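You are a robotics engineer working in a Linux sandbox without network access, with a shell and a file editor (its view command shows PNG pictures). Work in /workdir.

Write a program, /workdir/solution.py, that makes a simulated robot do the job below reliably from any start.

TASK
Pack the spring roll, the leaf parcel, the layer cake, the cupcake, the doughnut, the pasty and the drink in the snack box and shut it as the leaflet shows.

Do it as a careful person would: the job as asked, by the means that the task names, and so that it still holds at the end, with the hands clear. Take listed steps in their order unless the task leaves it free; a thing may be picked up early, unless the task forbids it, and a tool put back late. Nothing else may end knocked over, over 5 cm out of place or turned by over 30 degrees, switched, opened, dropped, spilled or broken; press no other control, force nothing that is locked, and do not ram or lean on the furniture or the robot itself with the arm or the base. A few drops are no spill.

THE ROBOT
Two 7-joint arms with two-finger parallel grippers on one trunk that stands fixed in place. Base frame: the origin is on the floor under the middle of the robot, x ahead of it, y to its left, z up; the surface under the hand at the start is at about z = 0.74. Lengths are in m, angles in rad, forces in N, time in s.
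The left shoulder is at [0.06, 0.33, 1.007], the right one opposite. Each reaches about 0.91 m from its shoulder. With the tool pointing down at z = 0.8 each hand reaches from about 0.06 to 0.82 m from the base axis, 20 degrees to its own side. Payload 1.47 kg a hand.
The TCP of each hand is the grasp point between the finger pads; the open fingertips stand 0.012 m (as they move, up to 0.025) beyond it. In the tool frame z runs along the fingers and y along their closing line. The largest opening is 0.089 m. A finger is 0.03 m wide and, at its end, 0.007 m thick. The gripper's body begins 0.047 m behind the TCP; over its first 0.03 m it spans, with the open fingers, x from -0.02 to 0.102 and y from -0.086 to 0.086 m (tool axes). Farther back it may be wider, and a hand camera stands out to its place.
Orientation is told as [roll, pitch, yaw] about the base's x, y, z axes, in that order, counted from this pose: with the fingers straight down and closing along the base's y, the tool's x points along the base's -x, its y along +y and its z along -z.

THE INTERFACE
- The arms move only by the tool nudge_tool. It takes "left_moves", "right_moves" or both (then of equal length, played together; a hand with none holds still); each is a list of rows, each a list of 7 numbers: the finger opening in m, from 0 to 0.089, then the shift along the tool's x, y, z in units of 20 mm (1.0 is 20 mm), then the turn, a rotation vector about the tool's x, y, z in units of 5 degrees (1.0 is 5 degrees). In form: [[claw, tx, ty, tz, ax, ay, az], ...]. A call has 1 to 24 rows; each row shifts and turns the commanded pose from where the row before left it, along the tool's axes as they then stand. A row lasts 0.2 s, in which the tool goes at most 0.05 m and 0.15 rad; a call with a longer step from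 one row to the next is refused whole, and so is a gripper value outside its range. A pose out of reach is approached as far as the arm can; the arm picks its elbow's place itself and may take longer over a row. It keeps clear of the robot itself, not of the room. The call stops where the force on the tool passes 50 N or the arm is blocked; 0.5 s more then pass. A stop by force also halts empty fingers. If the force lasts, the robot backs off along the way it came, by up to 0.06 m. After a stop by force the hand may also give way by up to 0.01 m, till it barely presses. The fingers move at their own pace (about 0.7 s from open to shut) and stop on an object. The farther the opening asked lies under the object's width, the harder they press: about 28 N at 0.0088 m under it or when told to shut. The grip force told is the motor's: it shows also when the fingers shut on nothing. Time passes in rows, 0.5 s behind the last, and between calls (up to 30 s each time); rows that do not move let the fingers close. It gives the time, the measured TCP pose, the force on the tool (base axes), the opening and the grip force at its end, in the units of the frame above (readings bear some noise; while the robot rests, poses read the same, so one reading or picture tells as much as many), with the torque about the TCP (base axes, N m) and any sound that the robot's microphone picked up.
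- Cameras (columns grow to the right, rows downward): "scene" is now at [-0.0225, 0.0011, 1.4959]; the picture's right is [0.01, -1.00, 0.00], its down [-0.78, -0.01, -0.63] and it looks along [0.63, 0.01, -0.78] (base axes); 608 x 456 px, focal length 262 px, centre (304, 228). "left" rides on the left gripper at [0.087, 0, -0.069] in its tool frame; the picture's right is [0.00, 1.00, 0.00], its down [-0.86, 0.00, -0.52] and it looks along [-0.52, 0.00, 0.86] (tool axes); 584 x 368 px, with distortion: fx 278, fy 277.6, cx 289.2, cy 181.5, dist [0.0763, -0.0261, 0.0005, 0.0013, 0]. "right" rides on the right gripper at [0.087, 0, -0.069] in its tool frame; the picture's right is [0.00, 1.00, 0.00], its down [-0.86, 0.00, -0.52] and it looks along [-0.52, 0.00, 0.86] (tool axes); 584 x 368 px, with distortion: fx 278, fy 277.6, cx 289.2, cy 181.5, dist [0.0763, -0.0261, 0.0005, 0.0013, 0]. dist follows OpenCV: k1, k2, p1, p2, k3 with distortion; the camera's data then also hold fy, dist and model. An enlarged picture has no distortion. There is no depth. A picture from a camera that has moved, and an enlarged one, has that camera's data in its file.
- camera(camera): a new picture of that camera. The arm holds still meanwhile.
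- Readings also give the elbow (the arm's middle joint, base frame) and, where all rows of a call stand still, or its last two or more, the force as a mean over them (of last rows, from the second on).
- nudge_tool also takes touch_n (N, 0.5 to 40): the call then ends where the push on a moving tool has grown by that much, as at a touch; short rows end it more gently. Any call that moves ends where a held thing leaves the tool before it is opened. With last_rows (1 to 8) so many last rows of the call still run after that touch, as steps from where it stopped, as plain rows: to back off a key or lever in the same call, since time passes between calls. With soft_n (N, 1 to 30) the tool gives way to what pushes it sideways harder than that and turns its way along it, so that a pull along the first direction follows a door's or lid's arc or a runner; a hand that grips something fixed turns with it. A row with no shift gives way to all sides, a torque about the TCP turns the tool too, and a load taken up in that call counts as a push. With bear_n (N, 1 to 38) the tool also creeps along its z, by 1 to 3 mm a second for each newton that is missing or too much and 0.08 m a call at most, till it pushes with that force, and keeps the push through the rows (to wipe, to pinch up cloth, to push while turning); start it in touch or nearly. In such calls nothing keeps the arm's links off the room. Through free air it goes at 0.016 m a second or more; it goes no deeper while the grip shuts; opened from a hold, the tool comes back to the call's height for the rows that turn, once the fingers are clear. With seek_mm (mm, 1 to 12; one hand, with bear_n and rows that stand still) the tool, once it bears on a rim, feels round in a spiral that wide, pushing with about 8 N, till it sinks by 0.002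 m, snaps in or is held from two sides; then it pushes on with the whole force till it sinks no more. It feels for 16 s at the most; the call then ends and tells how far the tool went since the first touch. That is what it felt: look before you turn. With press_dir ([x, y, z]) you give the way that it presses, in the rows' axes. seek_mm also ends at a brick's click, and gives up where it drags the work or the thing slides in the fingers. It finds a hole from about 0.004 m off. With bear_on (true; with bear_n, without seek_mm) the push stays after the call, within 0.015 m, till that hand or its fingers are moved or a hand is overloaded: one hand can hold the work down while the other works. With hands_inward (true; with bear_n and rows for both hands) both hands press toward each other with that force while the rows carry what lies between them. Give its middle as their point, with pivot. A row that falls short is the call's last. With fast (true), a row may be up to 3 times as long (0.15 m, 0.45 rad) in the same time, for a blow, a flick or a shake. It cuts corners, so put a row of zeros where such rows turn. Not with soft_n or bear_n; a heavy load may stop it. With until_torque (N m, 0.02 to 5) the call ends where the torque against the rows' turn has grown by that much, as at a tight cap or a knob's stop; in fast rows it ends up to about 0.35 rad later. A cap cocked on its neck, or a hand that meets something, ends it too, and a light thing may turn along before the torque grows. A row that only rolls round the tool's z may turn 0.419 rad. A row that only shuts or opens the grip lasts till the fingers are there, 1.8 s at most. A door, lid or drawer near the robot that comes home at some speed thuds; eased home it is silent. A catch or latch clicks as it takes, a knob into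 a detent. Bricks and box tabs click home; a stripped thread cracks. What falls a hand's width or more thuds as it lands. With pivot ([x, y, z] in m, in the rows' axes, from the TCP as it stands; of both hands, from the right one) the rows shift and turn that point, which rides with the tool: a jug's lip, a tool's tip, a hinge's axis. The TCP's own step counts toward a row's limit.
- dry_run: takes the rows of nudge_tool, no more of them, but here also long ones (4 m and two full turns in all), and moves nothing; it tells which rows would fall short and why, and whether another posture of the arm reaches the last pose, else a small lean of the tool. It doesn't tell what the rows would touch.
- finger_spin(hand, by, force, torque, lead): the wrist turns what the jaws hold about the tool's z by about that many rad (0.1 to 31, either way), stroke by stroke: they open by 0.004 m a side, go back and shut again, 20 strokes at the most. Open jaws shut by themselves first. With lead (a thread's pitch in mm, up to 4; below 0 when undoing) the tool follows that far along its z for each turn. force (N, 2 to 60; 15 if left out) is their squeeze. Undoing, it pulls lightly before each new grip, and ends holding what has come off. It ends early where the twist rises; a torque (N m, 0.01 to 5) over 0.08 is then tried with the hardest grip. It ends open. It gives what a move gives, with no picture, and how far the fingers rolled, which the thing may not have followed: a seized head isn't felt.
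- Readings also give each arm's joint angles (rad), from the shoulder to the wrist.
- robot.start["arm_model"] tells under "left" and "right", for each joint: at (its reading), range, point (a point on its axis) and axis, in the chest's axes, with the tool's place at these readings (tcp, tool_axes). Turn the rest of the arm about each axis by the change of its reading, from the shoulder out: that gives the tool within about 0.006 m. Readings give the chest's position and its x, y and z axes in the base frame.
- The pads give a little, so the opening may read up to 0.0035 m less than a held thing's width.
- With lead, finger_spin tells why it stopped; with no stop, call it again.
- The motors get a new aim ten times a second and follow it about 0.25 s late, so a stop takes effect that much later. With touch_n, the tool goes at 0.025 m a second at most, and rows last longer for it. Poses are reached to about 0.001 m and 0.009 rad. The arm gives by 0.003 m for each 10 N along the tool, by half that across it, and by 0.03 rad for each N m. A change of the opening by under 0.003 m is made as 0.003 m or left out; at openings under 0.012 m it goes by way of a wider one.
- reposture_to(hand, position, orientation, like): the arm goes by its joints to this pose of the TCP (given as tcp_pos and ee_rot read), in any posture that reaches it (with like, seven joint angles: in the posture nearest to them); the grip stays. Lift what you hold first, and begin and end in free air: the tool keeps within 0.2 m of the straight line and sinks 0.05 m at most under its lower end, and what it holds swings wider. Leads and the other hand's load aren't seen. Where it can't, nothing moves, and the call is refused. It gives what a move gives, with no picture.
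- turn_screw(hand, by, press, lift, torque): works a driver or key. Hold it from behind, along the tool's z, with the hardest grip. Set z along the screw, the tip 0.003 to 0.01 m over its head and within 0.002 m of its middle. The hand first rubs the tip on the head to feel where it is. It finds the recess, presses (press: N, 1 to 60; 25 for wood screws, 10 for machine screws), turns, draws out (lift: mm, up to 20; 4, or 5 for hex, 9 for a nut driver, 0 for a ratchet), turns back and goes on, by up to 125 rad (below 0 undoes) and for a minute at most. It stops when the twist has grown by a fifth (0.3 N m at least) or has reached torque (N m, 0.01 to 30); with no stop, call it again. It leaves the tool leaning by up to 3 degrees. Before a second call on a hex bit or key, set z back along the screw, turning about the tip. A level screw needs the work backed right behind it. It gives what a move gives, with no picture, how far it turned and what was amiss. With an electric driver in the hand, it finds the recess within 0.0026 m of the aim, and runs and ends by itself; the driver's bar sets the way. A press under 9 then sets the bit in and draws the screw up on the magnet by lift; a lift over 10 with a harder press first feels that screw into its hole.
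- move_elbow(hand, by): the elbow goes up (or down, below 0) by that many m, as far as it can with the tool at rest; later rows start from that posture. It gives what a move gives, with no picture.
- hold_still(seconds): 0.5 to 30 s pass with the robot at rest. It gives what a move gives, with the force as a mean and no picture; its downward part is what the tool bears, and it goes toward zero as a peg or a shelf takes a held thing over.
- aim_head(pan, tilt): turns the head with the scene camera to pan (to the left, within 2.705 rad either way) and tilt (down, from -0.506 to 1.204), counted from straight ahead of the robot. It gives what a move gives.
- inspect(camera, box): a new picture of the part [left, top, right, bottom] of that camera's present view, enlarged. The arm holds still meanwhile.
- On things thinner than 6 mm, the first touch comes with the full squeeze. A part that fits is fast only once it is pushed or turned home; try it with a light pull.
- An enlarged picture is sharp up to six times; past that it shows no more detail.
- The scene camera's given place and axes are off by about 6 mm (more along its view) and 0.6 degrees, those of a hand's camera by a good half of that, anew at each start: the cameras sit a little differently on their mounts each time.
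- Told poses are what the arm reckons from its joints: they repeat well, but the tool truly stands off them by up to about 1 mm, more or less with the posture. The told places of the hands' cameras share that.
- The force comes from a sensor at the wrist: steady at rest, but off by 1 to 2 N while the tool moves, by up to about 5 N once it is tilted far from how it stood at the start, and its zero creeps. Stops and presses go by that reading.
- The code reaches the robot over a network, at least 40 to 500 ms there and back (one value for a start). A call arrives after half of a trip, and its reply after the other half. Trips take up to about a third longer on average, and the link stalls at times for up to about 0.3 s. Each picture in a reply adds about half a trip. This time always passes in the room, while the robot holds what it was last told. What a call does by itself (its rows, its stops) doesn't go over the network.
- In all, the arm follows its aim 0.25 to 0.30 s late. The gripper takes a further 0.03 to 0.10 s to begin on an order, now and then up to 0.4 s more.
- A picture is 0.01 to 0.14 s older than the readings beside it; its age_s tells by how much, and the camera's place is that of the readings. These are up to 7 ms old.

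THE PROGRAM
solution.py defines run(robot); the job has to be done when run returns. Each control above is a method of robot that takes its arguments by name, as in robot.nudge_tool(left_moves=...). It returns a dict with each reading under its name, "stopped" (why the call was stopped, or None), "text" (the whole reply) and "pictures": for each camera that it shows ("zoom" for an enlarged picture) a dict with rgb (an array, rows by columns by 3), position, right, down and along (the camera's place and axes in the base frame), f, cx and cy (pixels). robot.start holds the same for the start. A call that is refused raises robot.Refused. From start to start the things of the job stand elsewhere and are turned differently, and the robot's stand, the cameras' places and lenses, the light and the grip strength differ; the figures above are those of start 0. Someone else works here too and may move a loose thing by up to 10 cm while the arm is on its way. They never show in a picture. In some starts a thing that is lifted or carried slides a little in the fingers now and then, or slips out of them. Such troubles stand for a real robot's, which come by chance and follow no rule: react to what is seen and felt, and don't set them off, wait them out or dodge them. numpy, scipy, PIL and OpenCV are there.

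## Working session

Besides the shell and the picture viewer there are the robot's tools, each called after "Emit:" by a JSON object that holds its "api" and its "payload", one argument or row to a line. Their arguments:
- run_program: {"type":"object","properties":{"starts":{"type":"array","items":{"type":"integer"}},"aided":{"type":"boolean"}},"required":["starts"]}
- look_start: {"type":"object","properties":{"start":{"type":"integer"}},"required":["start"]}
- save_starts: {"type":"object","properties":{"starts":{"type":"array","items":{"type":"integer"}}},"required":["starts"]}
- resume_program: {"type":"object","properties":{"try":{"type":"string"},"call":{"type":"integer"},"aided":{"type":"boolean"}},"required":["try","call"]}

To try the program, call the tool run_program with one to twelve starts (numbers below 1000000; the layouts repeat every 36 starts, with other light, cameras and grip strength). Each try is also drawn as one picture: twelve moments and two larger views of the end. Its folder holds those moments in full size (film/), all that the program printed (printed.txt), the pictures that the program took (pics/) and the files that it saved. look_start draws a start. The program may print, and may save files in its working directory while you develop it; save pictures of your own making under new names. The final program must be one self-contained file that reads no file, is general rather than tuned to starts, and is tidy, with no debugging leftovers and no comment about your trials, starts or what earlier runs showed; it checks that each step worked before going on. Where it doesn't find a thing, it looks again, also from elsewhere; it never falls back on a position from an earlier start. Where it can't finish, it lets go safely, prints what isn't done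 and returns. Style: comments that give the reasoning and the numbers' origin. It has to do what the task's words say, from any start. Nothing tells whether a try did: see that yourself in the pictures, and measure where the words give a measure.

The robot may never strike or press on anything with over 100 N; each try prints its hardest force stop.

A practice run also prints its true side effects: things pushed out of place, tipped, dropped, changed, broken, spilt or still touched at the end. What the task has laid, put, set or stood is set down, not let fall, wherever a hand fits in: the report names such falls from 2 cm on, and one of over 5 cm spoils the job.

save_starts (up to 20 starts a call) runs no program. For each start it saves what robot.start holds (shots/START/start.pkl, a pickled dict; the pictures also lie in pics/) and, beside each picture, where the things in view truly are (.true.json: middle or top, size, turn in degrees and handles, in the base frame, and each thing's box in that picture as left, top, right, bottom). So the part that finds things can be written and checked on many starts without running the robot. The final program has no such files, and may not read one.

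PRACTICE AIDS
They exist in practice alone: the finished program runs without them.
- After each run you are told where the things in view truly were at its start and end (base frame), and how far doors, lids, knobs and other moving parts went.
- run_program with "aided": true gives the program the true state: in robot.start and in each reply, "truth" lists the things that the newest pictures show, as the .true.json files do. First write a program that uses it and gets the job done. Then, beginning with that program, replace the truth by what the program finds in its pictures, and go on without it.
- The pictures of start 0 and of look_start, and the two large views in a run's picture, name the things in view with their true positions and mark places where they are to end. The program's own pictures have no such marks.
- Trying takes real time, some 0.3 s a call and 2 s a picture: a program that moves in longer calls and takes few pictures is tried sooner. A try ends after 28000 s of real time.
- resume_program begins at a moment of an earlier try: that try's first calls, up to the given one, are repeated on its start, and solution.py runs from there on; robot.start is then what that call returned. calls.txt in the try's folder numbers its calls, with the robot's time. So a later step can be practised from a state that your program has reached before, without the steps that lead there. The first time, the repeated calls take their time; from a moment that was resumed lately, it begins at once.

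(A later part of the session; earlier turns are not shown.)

```bash
cd /workdir; ls runs/077_start97 runs/077_start97/pics | head -100; cat runs/077_start97/printed.txt; cat runs/077_start97/calls.txt | cut -c1-220 | tail -120
```

```text
runs/077_start97:
calls.txt
film
film.png
pics
printed.txt
solution.py

runs/077_start97/pics:
000_left.json
000_left.png
000_right.json
000_right.png
000_scene.json
000_scene.png
004_right.json
004_right.png
008_right.json
008_right.png
011_left.json
011_left.png
015_scene.json
015_scene.png
018_right.json
018_right.png
023_right.json
023_right.png
027_right.json
027_right.png
029_right.json
029_right.png
038_right.json
038_right.png
042_right.json
042_right.png
049_right.json
049_right.png
058_right.json
058_right.png
063_right.json
063_right.png
071_right.json
071_right.png
078_right.json
078_right.png
081_right.json
081_right.png
084_right.json
084_right.png
092_right.json
092_right.png
099_right.json
099_right.png
106_right.json
106_right.png
114_right.json
114_right.png
124_right.json
124_right.png
130_right.json
130_right.png
133_right.json
133_right.png
135_right.json
135_right.png
144_right.json
144_right.png
149_right.json
149_right.png
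155_right.json
155_right.png
163_right.json
163_right.png
168_left.json
168_left.png
171_left.json
171_left.png
173_left.json
173_left.png
182_left.json
182_left.png
186_left.json
186_left.png
193_left.json
193_left.png
201_left.json
201_left.png
207_right.json
207_right.png
214_right.json
214_right.png
219_left.json
219_left.png
222_left.json
222_left.png
224_left.json
224_left.png
233_left.json
233_left.png
236_left.json
The pasty slipped out of the fingers and fell.
The pasty slipped out of the fingers and fell.
Stopped, as the pasty can't be found. Not packed: pasty, drink. The box isn't shut.
278 529.8 s reposture_to
279 531.7 s reposture_to
280 532.0 s camera
281 536.7 s nudge_tool
282 539.2 s reposture_to
283 541.0 s reposture_to
284 541.3 s camera
285 543.8 s nudge_tool
286 545.3 s nudge_tool
287 545.6 s camera
288 548.8 s nudge_tool
289 549.1 s camera
290 551.2 s nudge_tool
291 552.3 s nudge_tool
292 553.7 s hold_still
293 555.0 s hold_still
294 556.2 s hold_still
295 557.7 s nudge_tool
296 558.0 s camera
297 561.4 s reposture_to
298 563.0 s reposture_to
299 566.4 s reposture_to
300 566.8 s camera
301 568.5 s hold_still
302 569.7 s hold_still
303 571.1 s hold_still
304 572.9 s nudge_tool
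305 574.2 s hold_still
306 575.5 s hold_still
307 576.8 s hold_still
308 580.0 s reposture_to
309 581.9 s reposture_to
310 582.2 s camera
311 587.0 s reposture_to
312 588.3 s reposture_to
313 588.6 s camera
314 591.5 s reposture_to
315 591.8 s camera
316 594.9 s reposture_to
317 597.5 s reposture_to
318 599.1 s reposture_to
319 599.5 s camera
320 602.7 s reposture_to
321 603.0 s camera
322 606.8 s reposture_to
323 607.1 s camera
324 611.0 s reposture_to
325 613.5 s reposture_to
326 613.8 s camera
327 616.6 s reposture_to
328 619.6 s reposture_to
329 619.9 s camera
330 622.2 s reposture_to
331 622.4 s camera
332 626.6 s reposture_to
333 628.7 s reposture_to
334 631.9 s reposture_to
335 632.3 s camera
336 636.1 s reposture_to
337 640.2 s reposture_to
338 640.4 s camera
339 642.9 s reposture_to
340 644.8 s reposture_to
341 645.1 s camera
342 648.4 s reposture_to
343 652.4 s reposture_to
344 652.6 s camera
345 656.6 s reposture_to
346 656.9 s camera
347 659.4 s reposture_to
348 659.7 s camera
349 660.7 s camera
350 665.6 s reposture_to
351 666.0 s camera
352 668.4 s reposture_to
353 668.7 s camera
354 672.2 s reposture_to
355 674.8 s reposture_to
356 675.1 s camera
357 677.9 s reposture_to
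358 679.9 s reposture_to
359 680.2 s camera
360 684.1 s reposture_to
361 686.5 s reposture_to
362 686.8 s camera
363 689.5 s reposture_to
364 691.5 s reposture_to
365 694.7 s reposture_to
366 695.0 s camera
367 697.7 s reposture_to
368 700.0 s reposture_to
369 700.3 s camera
370 702.8 s reposture_to
371 703.1 s camera
372 707.3 s reposture_to
373 710.6 s reposture_to
374 710.9 s camera
375 715.0 s reposture_to
376 717.5 s reposture_to
377 717.9 s camera
378 720.2 s reposture_to
379 720.5 s camera
380 722.5 s hold_still
381 723.8 s hold_still
382 725.1 s hold_still
383 726.9 s nudge_tool
384 728.2 s hold_still
385 729.5 s hold_still
386 730.8 s hold_still
387 732.0 s nudge_tool
388 736.1 s nudge_tool
389 737.4 s hold_still
390 738.7 s hold_still
391 739.9 s hold_still
392 740.9 s nudge_tool
393 742.2 s hold_still
394 743.5 s hold_still
395 744.8 s hold_still
396 746.0 s nudge_tool
397 750.1 s nudge_tool
```

```bash
cd /workdir/dev; wc -l p*.py; cat p6_pack.py
```

```text
   173 p0_core.py
    98 p1_rig.py
   111 p2_see.py
    81 p3_things.py
   201 p4_plan.py
   191 p5_eyes.py
    57 p5_eyes_aided.py
   145 p5a_food.py
   583 p6_pack.py
    19 p6a_grasps.py
   197 p7_shut.py
     9 p_doc.py
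  1865 total


# ---------------------------------------------------------------- the job

class Hands:
    """Moves that the packing and the shutting share."""

    def __init__(self, rig, eyes):
        self.rig, self.eyes, self.scene, self.plan = rig, eyes, eyes.scene, Planner(rig)

    def go(self, hand, ways, balls, slabs, costs=0.0, load=np.zeros((0, 4)), work=(), least=.001):
        """Takes the hand to the first pose of the cheapest of the ways that it can follow; gives its number, or None.
        work: more slabs, which the ways themselves may touch."""
        postures, strain = self.plan.postures(hand, ways, balls, slabs, least)
        costs = costs + strain + .1 * np.abs(postures - self.rig.joints(hand)).max(1)
        moving = np.r_[hand_balls(self.rig.gap[hand]), load]
        for best in np.argsort(costs)[:3]:
            if np.isfinite(costs[best]) and self.plan.travel(hand, postures[best], ways[best, 0], moving, [*slabs, *work]):
                return best
        return None

    def face(self, hand, point, far, yaws=range(0, 360, 30)):
        """Aims the hand's camera at the point from about so far off, with the box not in between, if it can."""
        choices = np.array(list(product(yaws, (0, -20, 15), (1, .8, 1.2))))
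        poses = np.array([shift(*point) @ turn(z=yaw * DEG) @ turn(y=pitch * DEG) @ DOWN
                          @ shift(*-CAMERA[:3, 3] - share * far * CAMERA[:3, 2]) for yaw, pitch, share in choices])
        sight = point + np.linspace(.1, 1, 60)[:, None] * ((poses @ CAMERA)[:, None, :3, 3] - point)
        costs = np.where(clearance(self.scene.lid() + self.scene.tray(), sight, 0) > .008, 0, np.inf)
        costs += np.abs(choices[:, 1]) / 100 + np.abs(choices[:, 2] - 1)
        wide = hand_balls(self.rig.gap[hand]) + [0, 0, 0, .025]
        return self.go(hand, poses[:, None], wide, self.scene.slabs(), costs) is not None

    def withdraw(self, hand):
        """Draws the hand back to its own side, over the table's near edge."""
        x, y, _ = self.rig.pose(hand)[:3, 3]
        if x < .36 and SIDE[hand] * y > .31:
            return
        poses = np.array([shift(.33, SIDE[hand] * y, 1.02) @ turn(z=yaw * DEG) @ DOWN
                          for y in (.36, .32) for yaw in range(0, 360, 45)])
        if self.go(hand, poses[:, None], hand_balls(self.rig.gap[hand]), self.scene.slabs()) is None:
            raise Stuck(f"the {hand} arm finds no way back")

    def make_way(self, hand):
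        self.withdraw(OTHER[hand])

    def slide_box(self, place):
        """Pinches the top of a side wall (these are double, and stiff lengthwise) and slides the box to place."""
        rig, scene, gap = self.rig, self.scene, .035

        def way(hold):
            return [shift(z=.07) @ scene.box @ hold] + [blend(scene.box, place, s) @ hold for s in (0, .5, 1)]

        holds = np.array([shift(-.025, side * .103, RIM - .02) @ turn(y=pitch * DEG) @ DOWN @ shift(z=-tip_depth(0))
                          for side in (1, -1) for pitch in (0, -10)])
        ways, balls, slabs = np.array([way(hold) for hold in holds]), hand_balls(gap), scene.room() + scene.food_slabs()
        across = {hand: .3 * (holds[:, 1, 3] * SIDE[hand] < 0) for hand in HANDS}
        hand = min(HANDS, key=lambda h: (self.plan.postures(h, ways, balls, slabs)[1] + across[h]).min())
        self.make_way(hand)
        rig.fingers(**{hand: gap})
        best = self.go(hand, ways, balls, slabs, across[hand], work=scene.tray() + scene.lid())
        if best is None:
            raise Stuck("no hand gets to the box's side")
        before = scene.box
        self.eyes.look(hand)
        if apart(before, scene.box) > .02:
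            return
        over, at, _, there = way(holds[best])
        rig.glide(hand, over)
        if rig.glide(hand, at, .02):
            rig.fingers(**{hand: 0})
            if .003 < rig.now[hand + "_width"] < .012:  # the wall reads 0.007
                rig.glide(hand, there, .01)
                scene.move_box(rig.aim[hand] @ inverse(holds[best]))
            rig.fingers(**{hand: gap})
        rig.glide(hand, shift(z=.07) @ rig.aim[hand])
        self.eyes.look(hand)


Grip = namedtuple("Grip", "pose yaw width skew gap cost")


def grips(food, spare=.022):
    """Ways to hold a food: the tool's pose in its axes, the width between the fingers, the angle by which they turn it
    as they close, their opening on the way down (spare more than that width), and how ill the grip suits."""
    if food.length == food.width:
        choices = [(yaw, 0, 0, 0, food.width) for yaw in range(0, 360, 15)]
    else:  # across it: in its middle or a little short of that, with a sideways lean, or askew; else by its ends
        across = [(0, 0, 0), (0, .009, 0)] + [(roll, 0, 0) for roll in (-10, 10, -18, 18)] \
            + [(0, 0, skew) for skew in (-20, 20, -35, 35)]
        choices = [(yaw, *way, food.width) for yaw in (0, 180) for way in across]
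        choices += [(yaw, 0, 0, 0, food.length) for yaw in (90, 270)]
    for (yaw, roll, short, skew, width), pitch in product(choices, (0, -10, 10, -20, 20, -30, 30, -40, 40, -52, 52)):
        T = turn(z=yaw * DEG) @ shift(-short) @ turn(y=pitch * DEG) @ turn(x=roll * DEG) @ DOWN
        # The pads' middle line goes through the food's middle, and their lowest corner is at the height of tips.
        tips = (.003 if roll else food.tips) + .016 * abs(np.sin(pitch * DEG)) + (width / 2 + .012) * abs(T[2, 1])
        pads = (tips + food.height) / 2
        T[:3, 3] += [0, 0, pads] + T[:3, 2] * ((tips - pads) / T[2, 2] - tip_depth(width))
        gap = min(width + spare + .0005 * abs(skew), .089)  # the pads' corners take 0.7 mm a degree
        kind = "lean" if roll else "short" if short else "ends" if width > food.width else "plain"
        yield Grip(T, yaw * DEG, width, skew * DEG, gap, abs(pitch) / 50 + (abs(pitch) > 45) + (roll / 12) ** 2 + 20 * short
                   + abs(skew) / 15 + 2 * (kind == "ends") + 4 * (kind == food.shuns))


def righting_grips(food, pose):
    """Ways to hold a toppled food, by the ends of the line that it has rolled about. pitch counts from the food's own
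    top: up to 52 degrees the hand can then set it upright, and from farther round at least on its side."""
    yaws, height = (range(0, 360, 30), food.height / 2) if upside_down(pose) else ([90], (food.tips + food.height) / 2)
    for yaw, pitch, about in product(yaws, (32, 42, 52, 70, 90, 135), (180, 0)):
        T = shift(z=height) @ turn(z=yaw * DEG) @ turn(y=pitch * DEG) @ turn(z=about * DEG) @ DOWN
        cost = .5 + abs(pitch - 42) / 40 + 2 * (pitch > 52) + .5 * (about == 0)  # else the camera looks from low down
        gap = min(food.length + .022, .089)
        yield Grip(T @ shift(z=.005 - tip_depth(food.length)), yaw * DEG, food.length, 0, gap, cost)
    # Where there's no room for that, it is first fetched into the open by its top and its foot.
    for lean, about in () if upside_down(pose) else product((0, -20, 20, -40, 40), (180, 0)):
        T = shift(z=food.height / 2) @ turn(x=-90 * DEG) @ turn(y=lean * DEG) @ turn(z=about * DEG) @ DOWN
        yield Grip(T @ shift(z=.002 - tip_depth(food.height)), 90 * DEG, food.height, 0, food.height + .016, 5)


Option = namedtuple("Option", "cost hand grip straight")  # straight: it can go into the box as it is held
LOOSE = .008    # the fingers' opening beyond the food's width on letting go
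BRUSH = -.004   # a pushing hand may brush the card, which gives
HOVER = .095    # how high over its place a food travels: the rim and a finger's width


def holding(grip):
    """The hand both as it holds and as it lets go."""
    return np.r_[hand_balls(grip.width), hand_balls(min(grip.width + LOOSE, .089))]


def pick_way(food, grip):
    tool = food @ turn(z=grip.skew) @ grip.pose
    return [tool @ shift(z=-.08), tool @ shift(z=-.035), tool, shift(z=.03) @ tool]


def put_way(tool):
    return [shift(z=HOVER) @ tool, shift(z=HOVER / 2) @ tool, tool]


def off_walls(food, pose, place):
    """The nearest place (box axes) at which a food, turned like pose, leaves 7 mm for the flap and the wings."""
    reach = np.abs(pose[:2, :2]) @ [food.length / 2 - food.corner, food.width / 2 - food.corner] + food.corner
    return np.clip(place, reach - [BACK - .008, .093], [BACK, .093] - reach)


class Packer(Hands):
    def __init__(self, rig, eyes):
        super().__init__(rig, eyes)
        self.seen = ()        # the foods in the last picture of the box
        self.least = .001     # the clearance that a pick needs
        self.unseen = None    # where the last pick lost sight of its food
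        self.slips = dict.fromkeys(FOODS, 0)
        self.fallen = set()   # foods that were carried and haven't been set down since

    # -- looking round

    def survey(self):
        """Measures the box and the leaflet from near by, and finds the foods."""
        scene = self.scene
        self.make_way("right")
        if self.face("right", apply(scene.box, [(.01, 0, RIM)])[0], .26, yaws=(0, 30, -30)):
            self.eyes.look("right")
        if apart(scene.bench, scene.box) < .04:  # else someone has moved it since the first sight
            scene.bench = scene.box
        corner = apply(scene.bench, [(.17, -.27, .03)])[0]  # the leaflet stands behind the box, to its right
        for far in (.45, .35):
            if scene.leaflet is None and self.face("right", corner, far, yaws=(0, 20, -20)):
                self.eyes.find_leaflet("right")
        if self.face("left", apply(scene.bench, [(.12, .18, 0)])[0], .4):
            self.eyes.look("left")
        self.search(*FOODS)

    def lookouts(self, names):
        """The hand's yaws and the places to look at; None is for the head's camera. First behind the box, in it and
        round it. A toppled food may face away, so next come all sides of where its colour showed most often, and
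        then the far side of each place."""
        self.eyes.glimpses.clear()
        places = [None] + [self.scene.box @ shift(*place) for place in ((.2, .06), (.2, -.1), (-.01, 0))]
        places += [self.scene.bench @ shift(u, v) for u in (-.18, .05, .25) for v in (-.25, 0, .25)]
        places += [self.scene.bench @ shift(-.18, v) for v in (.45, .65)]
        for yaws in (range(-90, 91, 30), range(120, 241, 30)):
            yield from product([yaws], places)
            hints = [place for name, place in self.eyes.glimpses if name in set(names) - set(self.scene.foods)]
            if hints:
                likeliest = max(hints, key=lambda place: sum(apart(place, other) < .04 for other in hints))
                yield from (([yaw], likeliest) for yaw in range(0, 360, 45))

    def search(self, *names):
        """Looks from more and more places until these foods are found."""
        for yaws, place in self.lookouts(names):
            if all(name in self.scene.foods for name in names):
                return
            if place is None:
                for hand in HANDS:
                    self.withdraw(hand)
                self.eyes.look("scene")
                continue
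            for hand in sorted(HANDS, key=lambda h: -SIDE[h] * place[1, 3]):
                self.make_way(hand)
                if self.face(hand, place[:3, 3] + [0, 0, .02], .3, yaws):
                    self.eyes.look(hand)
                    break

    def confirm(self, names, seen=()):
        """Looks into the box from the front and the sides until these foods have shown; those that don't are forgotten."""
        missing = set(names) - set(seen)
        for hand, yaws in (("right", (0, 30)), ("left", (-60, -90)), ("right", (60, 90))):
            if missing:
                print('   confirm', missing)  #D
                self.make_way(hand)
                if self.face(hand, apply(self.scene.box, [(-.01, 0, .06)])[0], .22, yaws):
                    missing -= self.eyes.look(hand)
        for name in missing:
            self.scene.forget(name)

    # -- choosing

    @staticmethod
    def spot(scene, name):
        """The free place nearest to the food's own where an upright hand can set it down in the box, and the room
        that it leaves all round, up to 3 mm."""
        food = FOODS[name]
        grip = next(grips(food))
        near = np.add(food.spots[0], sorted(product(np.arange(-12, 13) * .003, repeat=2), key=np.linalg.norm))
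        places = np.array([scene.box @ shift(u, v, FLOOR) for u, v in off_walls(food, np.eye(4), near)])
        hand, load = holding(grip), food_balls(food, np.eye(4))
        room = np.minimum(clearance(scene.slabs(name), apply(places @ grip.pose, hand[:, :3]), hand[:, 3]),
                          clearance(scene.tray() + scene.food_slabs(name), apply(places, load[:, :3]), load[:, 3]))
        room = np.minimum(room, .003)
        return places[room.argmax()], room.max()

    def options(self, scene, name, among=None):
        """All ways to take the food, the best first."""
        slabs, (spot, room), found = scene.slabs(name), self.spot(scene, name), []
        food, pose = FOODS[name], scene.foods[name]
        spare = .022 if scene.in_box(name) is None else .013  # its neighbours in the box leave no more
        among = among or list(product(HANDS, grips(food, spare) if upright(pose) else righting_grips(food, pose)))
        for hand, gap in sorted({(hand, grip.gap) for hand, grip in among}):
            some = [grip for h, grip in among if (h, grip.gap) == (hand, gap)]
            ways = np.array([pick_way(pose, grip) for grip in some])
            picks = self.plan.postures(hand, ways, hand_balls(gap), slabs, self.least)
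            some = [(q, cost + grip.cost, grip) for q, cost, grip in zip(*picks, some) if np.isfinite(cost)]
            if some:
                ways = np.array([put_way(spot @ turn(z=-grip.yaw) @ grip.pose) for *_, grip in some])
                puts = self.plan.postures(hand, ways, holding(some[0][2]), slabs, room - .002)
                for (q, cost, grip), end, put in zip(some, *puts):
                    straight = np.isfinite(put) and grip.cost < .4
                    found.append(Option(cost + (.05 * np.abs(end - q).max() if straight else 1.3), hand, grip, straight))
        return sorted(found, key=lambda option: option.cost)

    def room_for(self, name, worst, least):
        """Where the lid keeps the hand off a food: a place for the box, at least so far off, that costs less than worst,
        the slabs that the box sweeps on its way, and the foods in that way."""
        scene = self.scene
        boxless = scene.with_box(shift(z=-1) @ scene.box)
        among = [(option.hand, option.grip) for option in self.options(boxless, name)[:40]]
        loose = {other: food_balls(FOODS[other], pose) for other, pose in scene.foods.items()
< truncated lines 270-341 >
...lif stage == 1:
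                if not rig.glide(hand, way[2], touch_n=4):
                    break
            elif self.squeeze(hand, name, grip):
                # The fingers centre it and set it square; along the pads it stays where it was seen.
                low, along = rig.aim[hand], np.array([np.cos(grip.yaw), np.sin(grip.yaw), 0])
                off = along @ ((inverse(food @ turn(z=grip.skew)) @ low)[:3, 3] - grip.pose[:3, 3])
                grip = grip._replace(pose=shift(*off * along) @ grip.pose)
                rig.glide(hand, shift(z=.03) @ low, .015)
                sag = self.eyes.sag(hand, name, grip.pose)
                if sag is not None and sag < .007:
                    if scene.in_box(name) is not None:
                        rig.glide(hand, shift(z=HOVER) @ low)
                    return grip
                print('   on lifting', sag)  #D
                self.slips[name] += 1
                if sag is not None:  # it hangs by its top edge, and is better taken anew
                    rig.glide(hand, shift(z=sag - .002) @ low, .003, touch_n=2)
                    scene.foods[name] = food @ turn(z=grip.skew)
        rig.fingers(**{hand: gap})
        rig.glide(hand, top)
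        if name not in self.eyes.look(hand):
            scene.forget(name)
        self.unseen = None if seen else before
        return None

    def put(self, name, hand, grip, places, costs=0.0, least=.001):
        """Carries the food to the best of places(), and sets it down there. Tells whether the hand is free again."""
        rig, scene = self.rig, self.scene
        load = food_balls(FOODS[name], inverse(grip.pose))
        self.fallen.add(name)
        for _ in range(4):
            ways = np.array([put_way(place @ grip.pose) for place in places()])
            best = self.go(hand, ways, holding(grip), scene.slabs(name), costs, load, least=least)
            sag = self.eyes.sag(hand, name, grip.pose)
            if sag is None:
                print(f"The {name} slipped out of the fingers and fell.")
                return True
            if best is None or apart(ways[best, 2], places()[best] @ grip.pose) > .02:
                continue
            place = places()[best]
            tool = shift(z=sag) @ place @ grip.pose
            rig.glide(hand, shift(z=HOVER) @ tool)
            if rig.glide(hand, shift(z=.012) @ tool, touch_n=4):
                rig.glide(hand, shift(z=-.002 - sag / 2) @ tool, .003, touch_n=2)
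            down = rig.aim[hand][2, 3] - tool[2, 3] < .015  # stopped higher up, it would stand on another food or fall
            if sag > .004 or rig.aim[hand][2, 3] - tool[2, 3] > .004: print('   sag', sag, 'over', (rig.aim[hand][2, 3] - tool[2, 3]).round(3))  #D
            if down:
                rig.fingers(**{hand: min(grip.width + LOOSE, .089)})
                scene.foods[name] = place
                self.fallen.remove(name)
            rig.glide(hand, shift(z=HOVER) @ tool)
            if down:
                self.seen = self.eyes.look(hand)
                return True
        return False

    def set_aside(self, name, hand, grip, keep_free=()):
        """Sets the food down on the open table, where an upright hand can take it."""
        scene = self.scene
        spots = np.array([shift(x, y, TABLE) for x in np.arange(.32, .63, .05) for y in np.arange(-.35, .36, .05)])
        slabs = scene.slabs(name)[1:] + list(keep_free)
        room = clearance(slabs, spots[:, None, :3, 3] + [[0, 0, .03], [0, 0, .12]], np.array([.04, .07]))
        room[(inverse(scene.bench) @ spots)[:, 0, 3] < -.29] = 0  # the table's edge is 0.365 from where the box stood
        room[np.abs((inverse(scene.box) @ spots)[:, :2, 3]).max(1) < .11] = 0
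        costs = np.linalg.norm(spots[:, :2, 3] - [.42, .1 * SIDE[hand]], axis=1) * 3 + .02 / np.clip(room, 1e-4, .06)
        some = np.argsort(costs)[:10]
        toppled = not upright(scene.foods[name])
        lying = rests(name)[:2 if toppled else 1]  # on its side again, if it can't be righted in one go
        choices = list(product(some, range(0, 360, 30), lying))
        places = [spots[i] @ turn(z=yaw * DEG) @ rest @ turn(z=np.pi / 2 - grip.yaw) for i, yaw, rest in choices]
        costs = np.array([costs[i] + 6 * (not upright(rest)) for i, _, rest in choices])
        # In righting, a pad's corner may meet the table some mm before the food does.
        if not self.put(name, hand, grip, lambda: places, costs, -.006 if toppled else .001):
            raise Stuck(f"there's no way to a place for the {name}")

    def push_ways(self, name, goal):
        """The opening, the tool's ways (over it, behind it, at the goal, backed off) and their costs for a push over
        the box's floor. The edges of two fingers keep a round food on course, and set a long one square."""
        box, food, start = self.scene.box, FOODS[name], self.scene.in_box(name)
        course = np.arctan2(*np.subtract(goal, start[:2, 3])[::-1])
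        yaw, gap = course - wrap(course, 90 * DEG) * 2 / 3, .026
        first = last = np.sqrt(food.width ** 2 - gap ** 2) / 2  # from the food's middle back to the fingers
        # The hand leans toward the robot to stay off the lid.
        choices = [(about, share * lean, lean, 0)
                   for about, share, lean in product((0, 180), (0, 1), (0, 7, 12, 17, 28, 32))]
        if food.length > food.width:
            yaw, gap = course - wrap(course, 90 * DEG), .016
            skew = heading(start) - yaw
            first = (food.length * abs(np.cos(skew)) + food.width * abs(np.sin(skew))) / 2
            last = (food.length if abs(np.cos(skew)) > .7 else food.width) / 2
            # In the box's front the hand only fits with a finger's back ahead, rolled off the wall.
            if abs(np.sin(yaw)) > .7:
                choices += [(about, 0, 0, roll) for about in (90, 270) for roll in (6, 12)]
        ahead, balls = np.array([np.cos(yaw), np.sin(yaw)]), hand_balls(gap)

        def tool(place, behind, about, lean, roll=0):
            T = shift(*place - (behind + (gap / 2 + .0115 if about % 180 else .016)) * ahead) @ turn(y=-lean * DEG) \
                @ turn(x=roll * DEG * ahead[1]) @ turn(z=yaw + about * DEG) @ DOWN @ shift(z=-tip_depth(gap))
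            return box @ shift(z=FLOOR + .006 - (apply(T, balls[:, :3])[:, 2] - balls[:, 3]).min()) @ T

        ways = [[shift(z=HOVER) @ tool(start[:2, 3], first, about, early), tool(start[:2, 3], first + .005, about, early),
                 tool(goal, last, about, lean, roll), tool(goal, last + .005, about, lean, roll)]
                for about, early, lean, roll in choices]
        return gap, np.array(ways), np.array(choices)[:, 2] / 100

    def enter(self, name, gap, ways, costs):
        """Takes the handier hand, with this opening, to the start of one of the ways into the box; gives both."""
        rig, balls, slabs = self.rig, hand_balls(gap), self.scene.slabs(name)
        totals = {hand: (self.plan.postures(hand, ways, balls, slabs, BRUSH)[1] + costs).min()
                  + .5 * (apart(rig.pose(hand), ways[0, 0]) > .15) for hand in HANDS}
        hand = min(totals, key=totals.get)
        if np.isfinite(totals[hand]):
            self.make_way(hand)
            rig.fingers(**{hand: gap})
            best = self.go(hand, ways, balls, slabs, costs, least=BRUSH)
            if best is not None:
                return hand, ways[best]
        print('  no push', name)  #D
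        return None, None

    def leave(self, hand, name, place):
        """Takes the hand out of the box, and looks whether the food did get to this place."""
        pose = self.scene.in_box(name)
        self.scene.foods[name] = self.scene.box @ shift(*place - pose[:2, 3]) @ pose
        self.rig.glide(hand, shift(z=HOVER) @ self.rig.aim[hand])
        self.seen = self.eyes.look(hand)

    def push(self, name, goal):
        rig, (hand, way) = self.rig, self.enter(name, *self.push_ways(name, goal))
        if hand:
            _, behind, there, off = way
            done = rig.glide(hand, behind, touch_n=4) and rig.glide(hand, there, .007)
            if done:
                rig.glide(hand, off)
            self.leave(hand, name, goal if done else self.scene.in_box(name)[:2, 3])
        return bool(hand)

    def drag(self, name, goal):
        """Where no finger fits behind a food, the shut fingers draw it along by its top; 1.3 N on it is enough."""
        rig, box, start = self.rig, self.scene.box, self.scene.in_box(name)[:2, 3]
        end = goal + .002 * (goal - start) / np.linalg.norm(goal - start)  # the first 2 mm only shear it
        choices = np.array(list(product(range(0, 360, 90), (0, 15, 30))))
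        ways = np.array([[box @ shift(*place, FLOOR + FOODS[name].height + up) @ turn(y=-lean * DEG) @ turn(z=yaw * DEG)
                          @ DOWN @ shift(z=-tip_depth(0)) for place, up in ((start, .07), (start, 0), (end, 0))]
                         for yaw, lean in choices])
        hand, way = self.enter(name, 0, ways, choices[:, 1] / 30)
        if hand:
            rig.glide(hand, shift(z=.03) @ way[1])
            idle = rig.bears(hand)
            rig.glide(hand, way[1], .002, touch_n=2)
            for _ in range(12):  # so light a force can only be read at rest
                if rig.bears(hand) > idle + 1.3:
                    break
                rig.glide(hand, shift(z=-.0007) @ rig.aim[hand])
            print('  drag', name, ((goal - start) * 1e3).round(), (rig.aim[hand] - way[1])[2, 3].round(4), round(rig.bears(hand) - idle, 1))  #D
            rig.glide(hand, shift(*(way[2] - way[1])[:3, 3]) @ rig.aim[hand], .004)
            self.leave(hand, name, goal)
        return bool(hand)

    def stow(self, name):
        """Takes a food that lies in the box to its own place, by way of those of its spots that lie ahead of it."""
        tell(self, name, 'set')  #D
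        food, pose = FOODS[name], self.scene.in_box(name)
        nearest = np.linalg.norm(food.spots - pose[:2, 3], axis=1).argmin()
        for spot in food.spots[max(nearest, 1):] or food.spots:
            for _ in range(2):
                pose = self.scene.in_box(name)
                if pose is None:
                    return
                goal = off_walls(food, pose, spot)
                if np.linalg.norm(pose[:2, 3] - goal) < .008:
                    break
                if not (len(food.spots) > 1 and self.push(name, goal) or self.drag(name, goal)):
                    break
                tell(self, name, 'pushed')  #D

    def astray(self, name):
        """Whether a food in the box fell there, or lies toppled, crosswise, or far from where it is meant to."""
        food, pose = FOODS[name], self.scene.in_box(name)
        places = np.array([(inverse(self.scene.box) @ self.spot(self.scene, name)[0])[:2, 3], *food.spots])
        return name in self.fallen or np.linalg.norm(places - pose[:2, 3], axis=1).min() > .025 or not upright(pose) \
            or food.length > food.width and abs(wrap(heading(pose), np.pi)) > 25 * DEG

    def pack(self, name):
        scene, cramped, misses = self.scene, False, 0
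        self.least, self.unseen = .001, None
        for attempt in range(16):
            self.search(name)
            if name not in scene.foods:
                raise Stuck(f"the {name} can't be found")
            inside = scene.in_box(name) is not None
            self.least = min(self.least, BRUSH) if inside else self.least
            if inside and not (attempt < 8 and self.astray(name) and self.options(scene, name)):
                tell(self, name, 'set') if len(FOODS[name].spots) == 1 else 0  #D
                return self.stow(name) if len(FOODS[name].spots) > 1 else None
            for other in FOODS:
                if other != name and scene.in_box(other) is not None and self.spot(scene, name)[1] < 0:
                    self.stow(other)
            options = [] if cramped else self.options(scene, name)
            cost = options[0].cost if options else np.inf
            room = self.room_for(name, cost, .06 if cramped else .02) if cost > 2.8 and not inside else None
            taken, keep_free = name, ()
            if room:
                place, keep_free, blocking = room
                print(name, 'room', (inverse(scene.bench) @ place)[:2, 3].round(2), blocking)  #D
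                if not blocking:
                    self.slide_box(place)
                    cramped = False
                    continue
                taken, options = blocking[0], self.options(scene, blocking[0])
            option = self.reach(taken, options[misses // 3 * 4:] or options)  # after three misses, other grips
            cramped = option is None and bool(options) and not cramped
            if option is None:  # next, with the box elsewhere, or so close by things that the hand may brush them
                print('   no route')  #D
                self.least = max(self.least - .003, -.008)
                continue
            _, hand, grip, straight = option
            print(taken[:5], hand[0], '%.1f %.1f' % (option.cost, grip.cost), 'ok' if straight else 'aside\n', *(['room %.0f' % (self.spot(scene, name)[1] * 1000)] if self.spot(scene, name)[1] < .003 else []), end='')  #D
            grip = self.pick(taken, hand, grip)
            if grip is None:
                misses += 1
                continue
            if straight and taken == name and self.put(
                    name, hand, grip, lambda: [self.spot(scene, name)[0] @ turn(z=-grip.yaw)],
                    least=self.spot(scene, name)[1] - .006):
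                if scene.in_box(name) is not None:
                    self.confirm([name], self.seen)
            else:
                self.set_aside(taken, hand, grip, keep_free)
        raise Stuck(f"the {name} didn't get into the box")

    def clear_slots(self):
        """The flap and the wings reach nearly to the floor, so no food may lie against the front or a side."""
        for name in [*FOODS] * 2:
            pose = self.scene.in_box(name)
            if pose is not None:
                goal = off_walls(FOODS[name], pose, pose[:2, 3])
                if np.linalg.norm(goal - pose[:2, 3]) > .003:
                    self.drag(name, goal)

    def pack_all(self):
        """Packs them in their order, brings the box back to where it stood, and sees that they are all in it."""
        scene = self.scene
        for _ in range(3):
            for name in FOODS:
                if scene.in_box(name) is None or name in self.fallen:
                    self.pack(name)
            self.confirm(FOODS, self.seen)
            self.clear_slots()
            for _ in range(3):
                if apart(scene.box, scene.bench) > .02 or abs(heading(inverse(scene.bench) @ scene.box)) > 8 * DEG:
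                    self.slide_box(scene.bench)
            if all(scene.in_box(name) is not None for name in FOODS):
                return
        raise Stuck("not all the food stays in the box")
```

```bash
cd /workdir/dev; sed -n 262,345p p6_pack.py; sed -n 160,280p ../runs/077_start97/calls.txt | tr '\n' ';'
```

```text
            blocking = [other for other, b in loose.items()
                        if clearance(swept[1:], b[:, :3], b[:, 3]) < min(.012, clearance(swept[:1], b[:, :3], b[:, 3]))]
            wing = apply(place, [(BACK, -.16, RIM + .06), (BACK, -.16, RIM + .12)])
            # Nearer than 0.39, or in front of a shoulder, the wrist can't stand as the packing needs it.
            if place[0, 3] > .39 and abs(place[1, 3]) < .19 and apart(place, scene.box) > least \
                    and name not in blocking and clearance(scene.room(), wing, 0) > .02:
                places.append((.7 + 4 * apart(place, scene.box) + 1.2 * len(blocking), place, swept, blocking))
        best = None
        for cost, place, swept, blocking in sorted(places, key=lambda p: p[0]):
            if among and cost + .7 < worst:
                options = self.options(scene.with_box(place), name, among)
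                if options and cost + options[0].cost < worst and all(self.options(scene, other) for other in blocking):
                    worst, best = cost + options[0].cost, (place, swept, blocking)
        return best

    # -- doing

    def reach(self, name, options):
        """Takes an open hand over the food by one of the best options; gives that, or None."""
        for option in options[:1] + options[2:9:3]:
            gap = option.grip.gap
            self.make_way(option.hand)
            self.rig.fingers(**{option.hand: gap})
            way = np.array([pick_way(self.scene.foods[name], option.grip)])
            if self.go(option.hand, way, hand_balls(gap), self.scene.slabs(name),
                       work=self.scene.food_slabs(), least=self.least) is not None:
                return option
        return None

    def squeeze(self, hand, name, grip):
        """Closes in the least steps that the fingers take, as a fast closing dents, until they press on the food.
        One that has slipped out on lifting is held a step or two firmer."""
        width = grip.width
        for opening in np.arange(width + .009, grip.gap - .012, .006)[::-1] if grip.skew else ():
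            self.rig.fingers(**{hand: opening})
        for more in (0, .0009, .0018, .003, .005, .007)[min(self.slips[name], 2):]:
            gap = width - FOODS[name].squeeze - more
            for opening in np.arange(gap, width - more + FINGER_STEP, FINGER_STEP)[::-1]:
                self.rig.fingers(**{hand: opening})
            f0 = self.rig.now[hand + '_finger_force']  #D
            if self.rig.grips(hand):
                if more or f0 > 4 and name != 'drink': print('   gap %.1f w %.1f' % (gap * 1000, self.rig.now[hand + '_width'] * 1000), f0, self.rig.now[hand + '_finger_force'])  #D
                return True
        return False

    def pick(self, name, hand, grip):
        """From over the food, goes down in two steps with a look before each and after them, as it may be moved
        meanwhile; then lifts it. Gives the grip as it turned out, or None with the hand back up and empty."""
        rig, scene = self.rig, self.scene
        gap, top = rig.gap[hand], rig.aim[hand]
        dazzled = self.unseen is not None and apart(self.unseen, scene.foods[name]) < .006  # it was there after all
        for stage, leeway in enumerate((.025, .012, .008)):
            before, seen = scene.foods[name], name in self.eyes.look(hand)
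            food = scene.foods.get(name, shift(9))
            turned = np.linalg.norm(rotvec(inverse(before) @ food))
            if not (seen or dazzled) or apart(before, food) > leeway or turned > 20 * leeway:
                print('   moved at stage', stage, seen, apart(before, food).round(3))  #D
                break
            way = np.array(pick_way(food, grip))
            if stage < 2 and not self.plan.open_to(hand, way, hand_balls(gap), scene.slabs(name), self.least - .003):
                print('   blocked at stage', stage)  #D
                break
            if stage == 0:
                top = way[0]
                rig.glide(hand, top)
                rig.glide(hand, way[1], .02)
            elif stage == 1:
                if not rig.glide(hand, way[2], touch_n=4):
                    break
            elif self.squeeze(hand, name, grip):
                # The fingers centre it and set it square; along the pads it stays where it was seen.
                low, along = rig.aim[hand], np.array([np.cos(grip.yaw), np.sin(grip.yaw), 0])
                off = along @ ((inverse(food @ turn(z=grip.skew)) @ low)[:3, 3] - grip.pose[:3, 3])
                grip = grip._replace(pose=shift(*off * along) @ grip.pose)
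                rig.glide(hand, shift(z=.03) @ low, .015)
                sag = self.eyes.sag(hand, name, grip.pose)
                if sag is not None and sag < .007:
                    if scene.in_box(name) is not None:
                        rig.glide(hand, shift(z=HOVER) @ low)
                    return grip
                print('   on lifting', sag)  #D
                self.slips[name] += 1
                if sag is not None:  # it hangs by its top edge, and is better taken anew
                    rig.glide(hand, shift(z=sag - .002) @ low, .003, touch_n=2)
160 314.3 s nudge_tool;161 316.7 s nudge_tool;162 317.0 s camera;163 319.6 s nudge_tool;164 320.9 s reposture_to;165 325.5 s nudge_tool;166 328.0 s nudge_tool;167 329.0 s nudge_tool;168 330.8 s nudge_tool;169 331.1 s camera;170 341.2 s reposture_to;171 343.6 s reposture_to;172 344.8 s nudge_tool;173 347.2 s reposture_to;174 347.5 s camera;175 349.9 s nudge_tool;176 351.5 s nudge_tool;177 353.0 s nudge_tool;178 354.9 s nudge_tool;179 356.4 s nudge_tool;180 357.8 s nudge_tool;181 358.1 s camera;182 361.9 s reposture_to;183 363.3 s nudge_tool;184 367.1 s reposture_to;185 367.4 s camera;186 370.0 s nudge_tool;187 371.5 s nudge_tool;188 371.9 s camera;189 374.9 s nudge_tool;190 375.1 s camera;191 377.1 s nudge_tool;192 378.7 s nudge_tool;193 379.9 s nudge_tool;194 381.2 s hold_still;195 382.5 s hold_still;196 383.8 s hold_still;197 385.4 s nudge_tool;198 385.6 s camera;199 389.7 s reposture_to;200 391.6 s reposture_to;201 391.9 s camera;202 394.4 s nudge_tool;203 398.5 s nudge_tool;204 400.5 s nudge_tool;205 401.8 s nudge_tool;206 403.4 s nudge_tool;207 403.7 s camera;208 407.2 s nudge_tool;209 408.9 s reposture_to;210 409.1 s camera;211 411.1 s nudge_tool;212 412.5 s nudge_tool;213 412.8 s camera;214 415.9 s nudge_tool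;215 416.1 s camera;216 418.2 s nudge_tool;217 419.3 s nudge_tool;218 420.6 s nudge_tool;219 421.9 s hold_still;220 423.2 s hold_still;221 424.6 s hold_still;222 426.0 s nudge_tool;223 426.3 s camera;224 429.7 s reposture_to;225 431.3 s reposture_to;226 431.6 s camera;227 434.3 s nudge_tool;228 438.4 s nudge_tool;229 440.4 s nudge_tool;230 441.7 s nudge_tool;231 443.4 s nudge_tool;232 443.7 s camera;233 446.6 s nudge_tool;234 447.8 s reposture_to;235 452.4 s nudge_tool;236 454.8 s nudge_tool;237 455.8 s nudge_tool;238 457.4 s nudge_tool;239 457.8 s camera;240 468.0 s nudge_tool;241 469.6 s reposture_to;242 471.5 s reposture_to;243 471.8 s camera;244 474.1 s nudge_tool;245 475.7 s nudge_tool;246 477.1 s nudge_tool;247 479.8 s nudge_tool;248 481.0 s nudge_tool;249 482.4 s nudge_tool;250 482.8 s camera;251 487.2 s reposture_to;252 488.4 s nudge_tool;253 491.3 s reposture_to;254 491.6 s camera;255 493.5 s nudge_tool;256 495.1 s nudge_tool;257 495.4 s camera;258 498.5 s nudge_tool;259 498.8 s camera;260 500.8 s nudge_tool;261 502.3 s nudge_tool;262 503.6 s hold_still;263 504.9 s hold_still;264 506.1 s hold_still;265 507.7 s nudge_tool;266 508.0 s camera;267 512.1 s reposture_to;268 515.2 s reposture_to;269 516.9 s reposture_to;270 517.1 s camera;271 518.8 s hold_still;272 520.1 s hold_still;273 521.4 s hold_still;274 523.0 s nudge_tool;275 524.3 s hold_still;276 525.6 s hold_still;277 526.9 s hold_still;278 529.8 s reposture_to;279 531.7 s reposture_to;280 532.0 s camera;
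```

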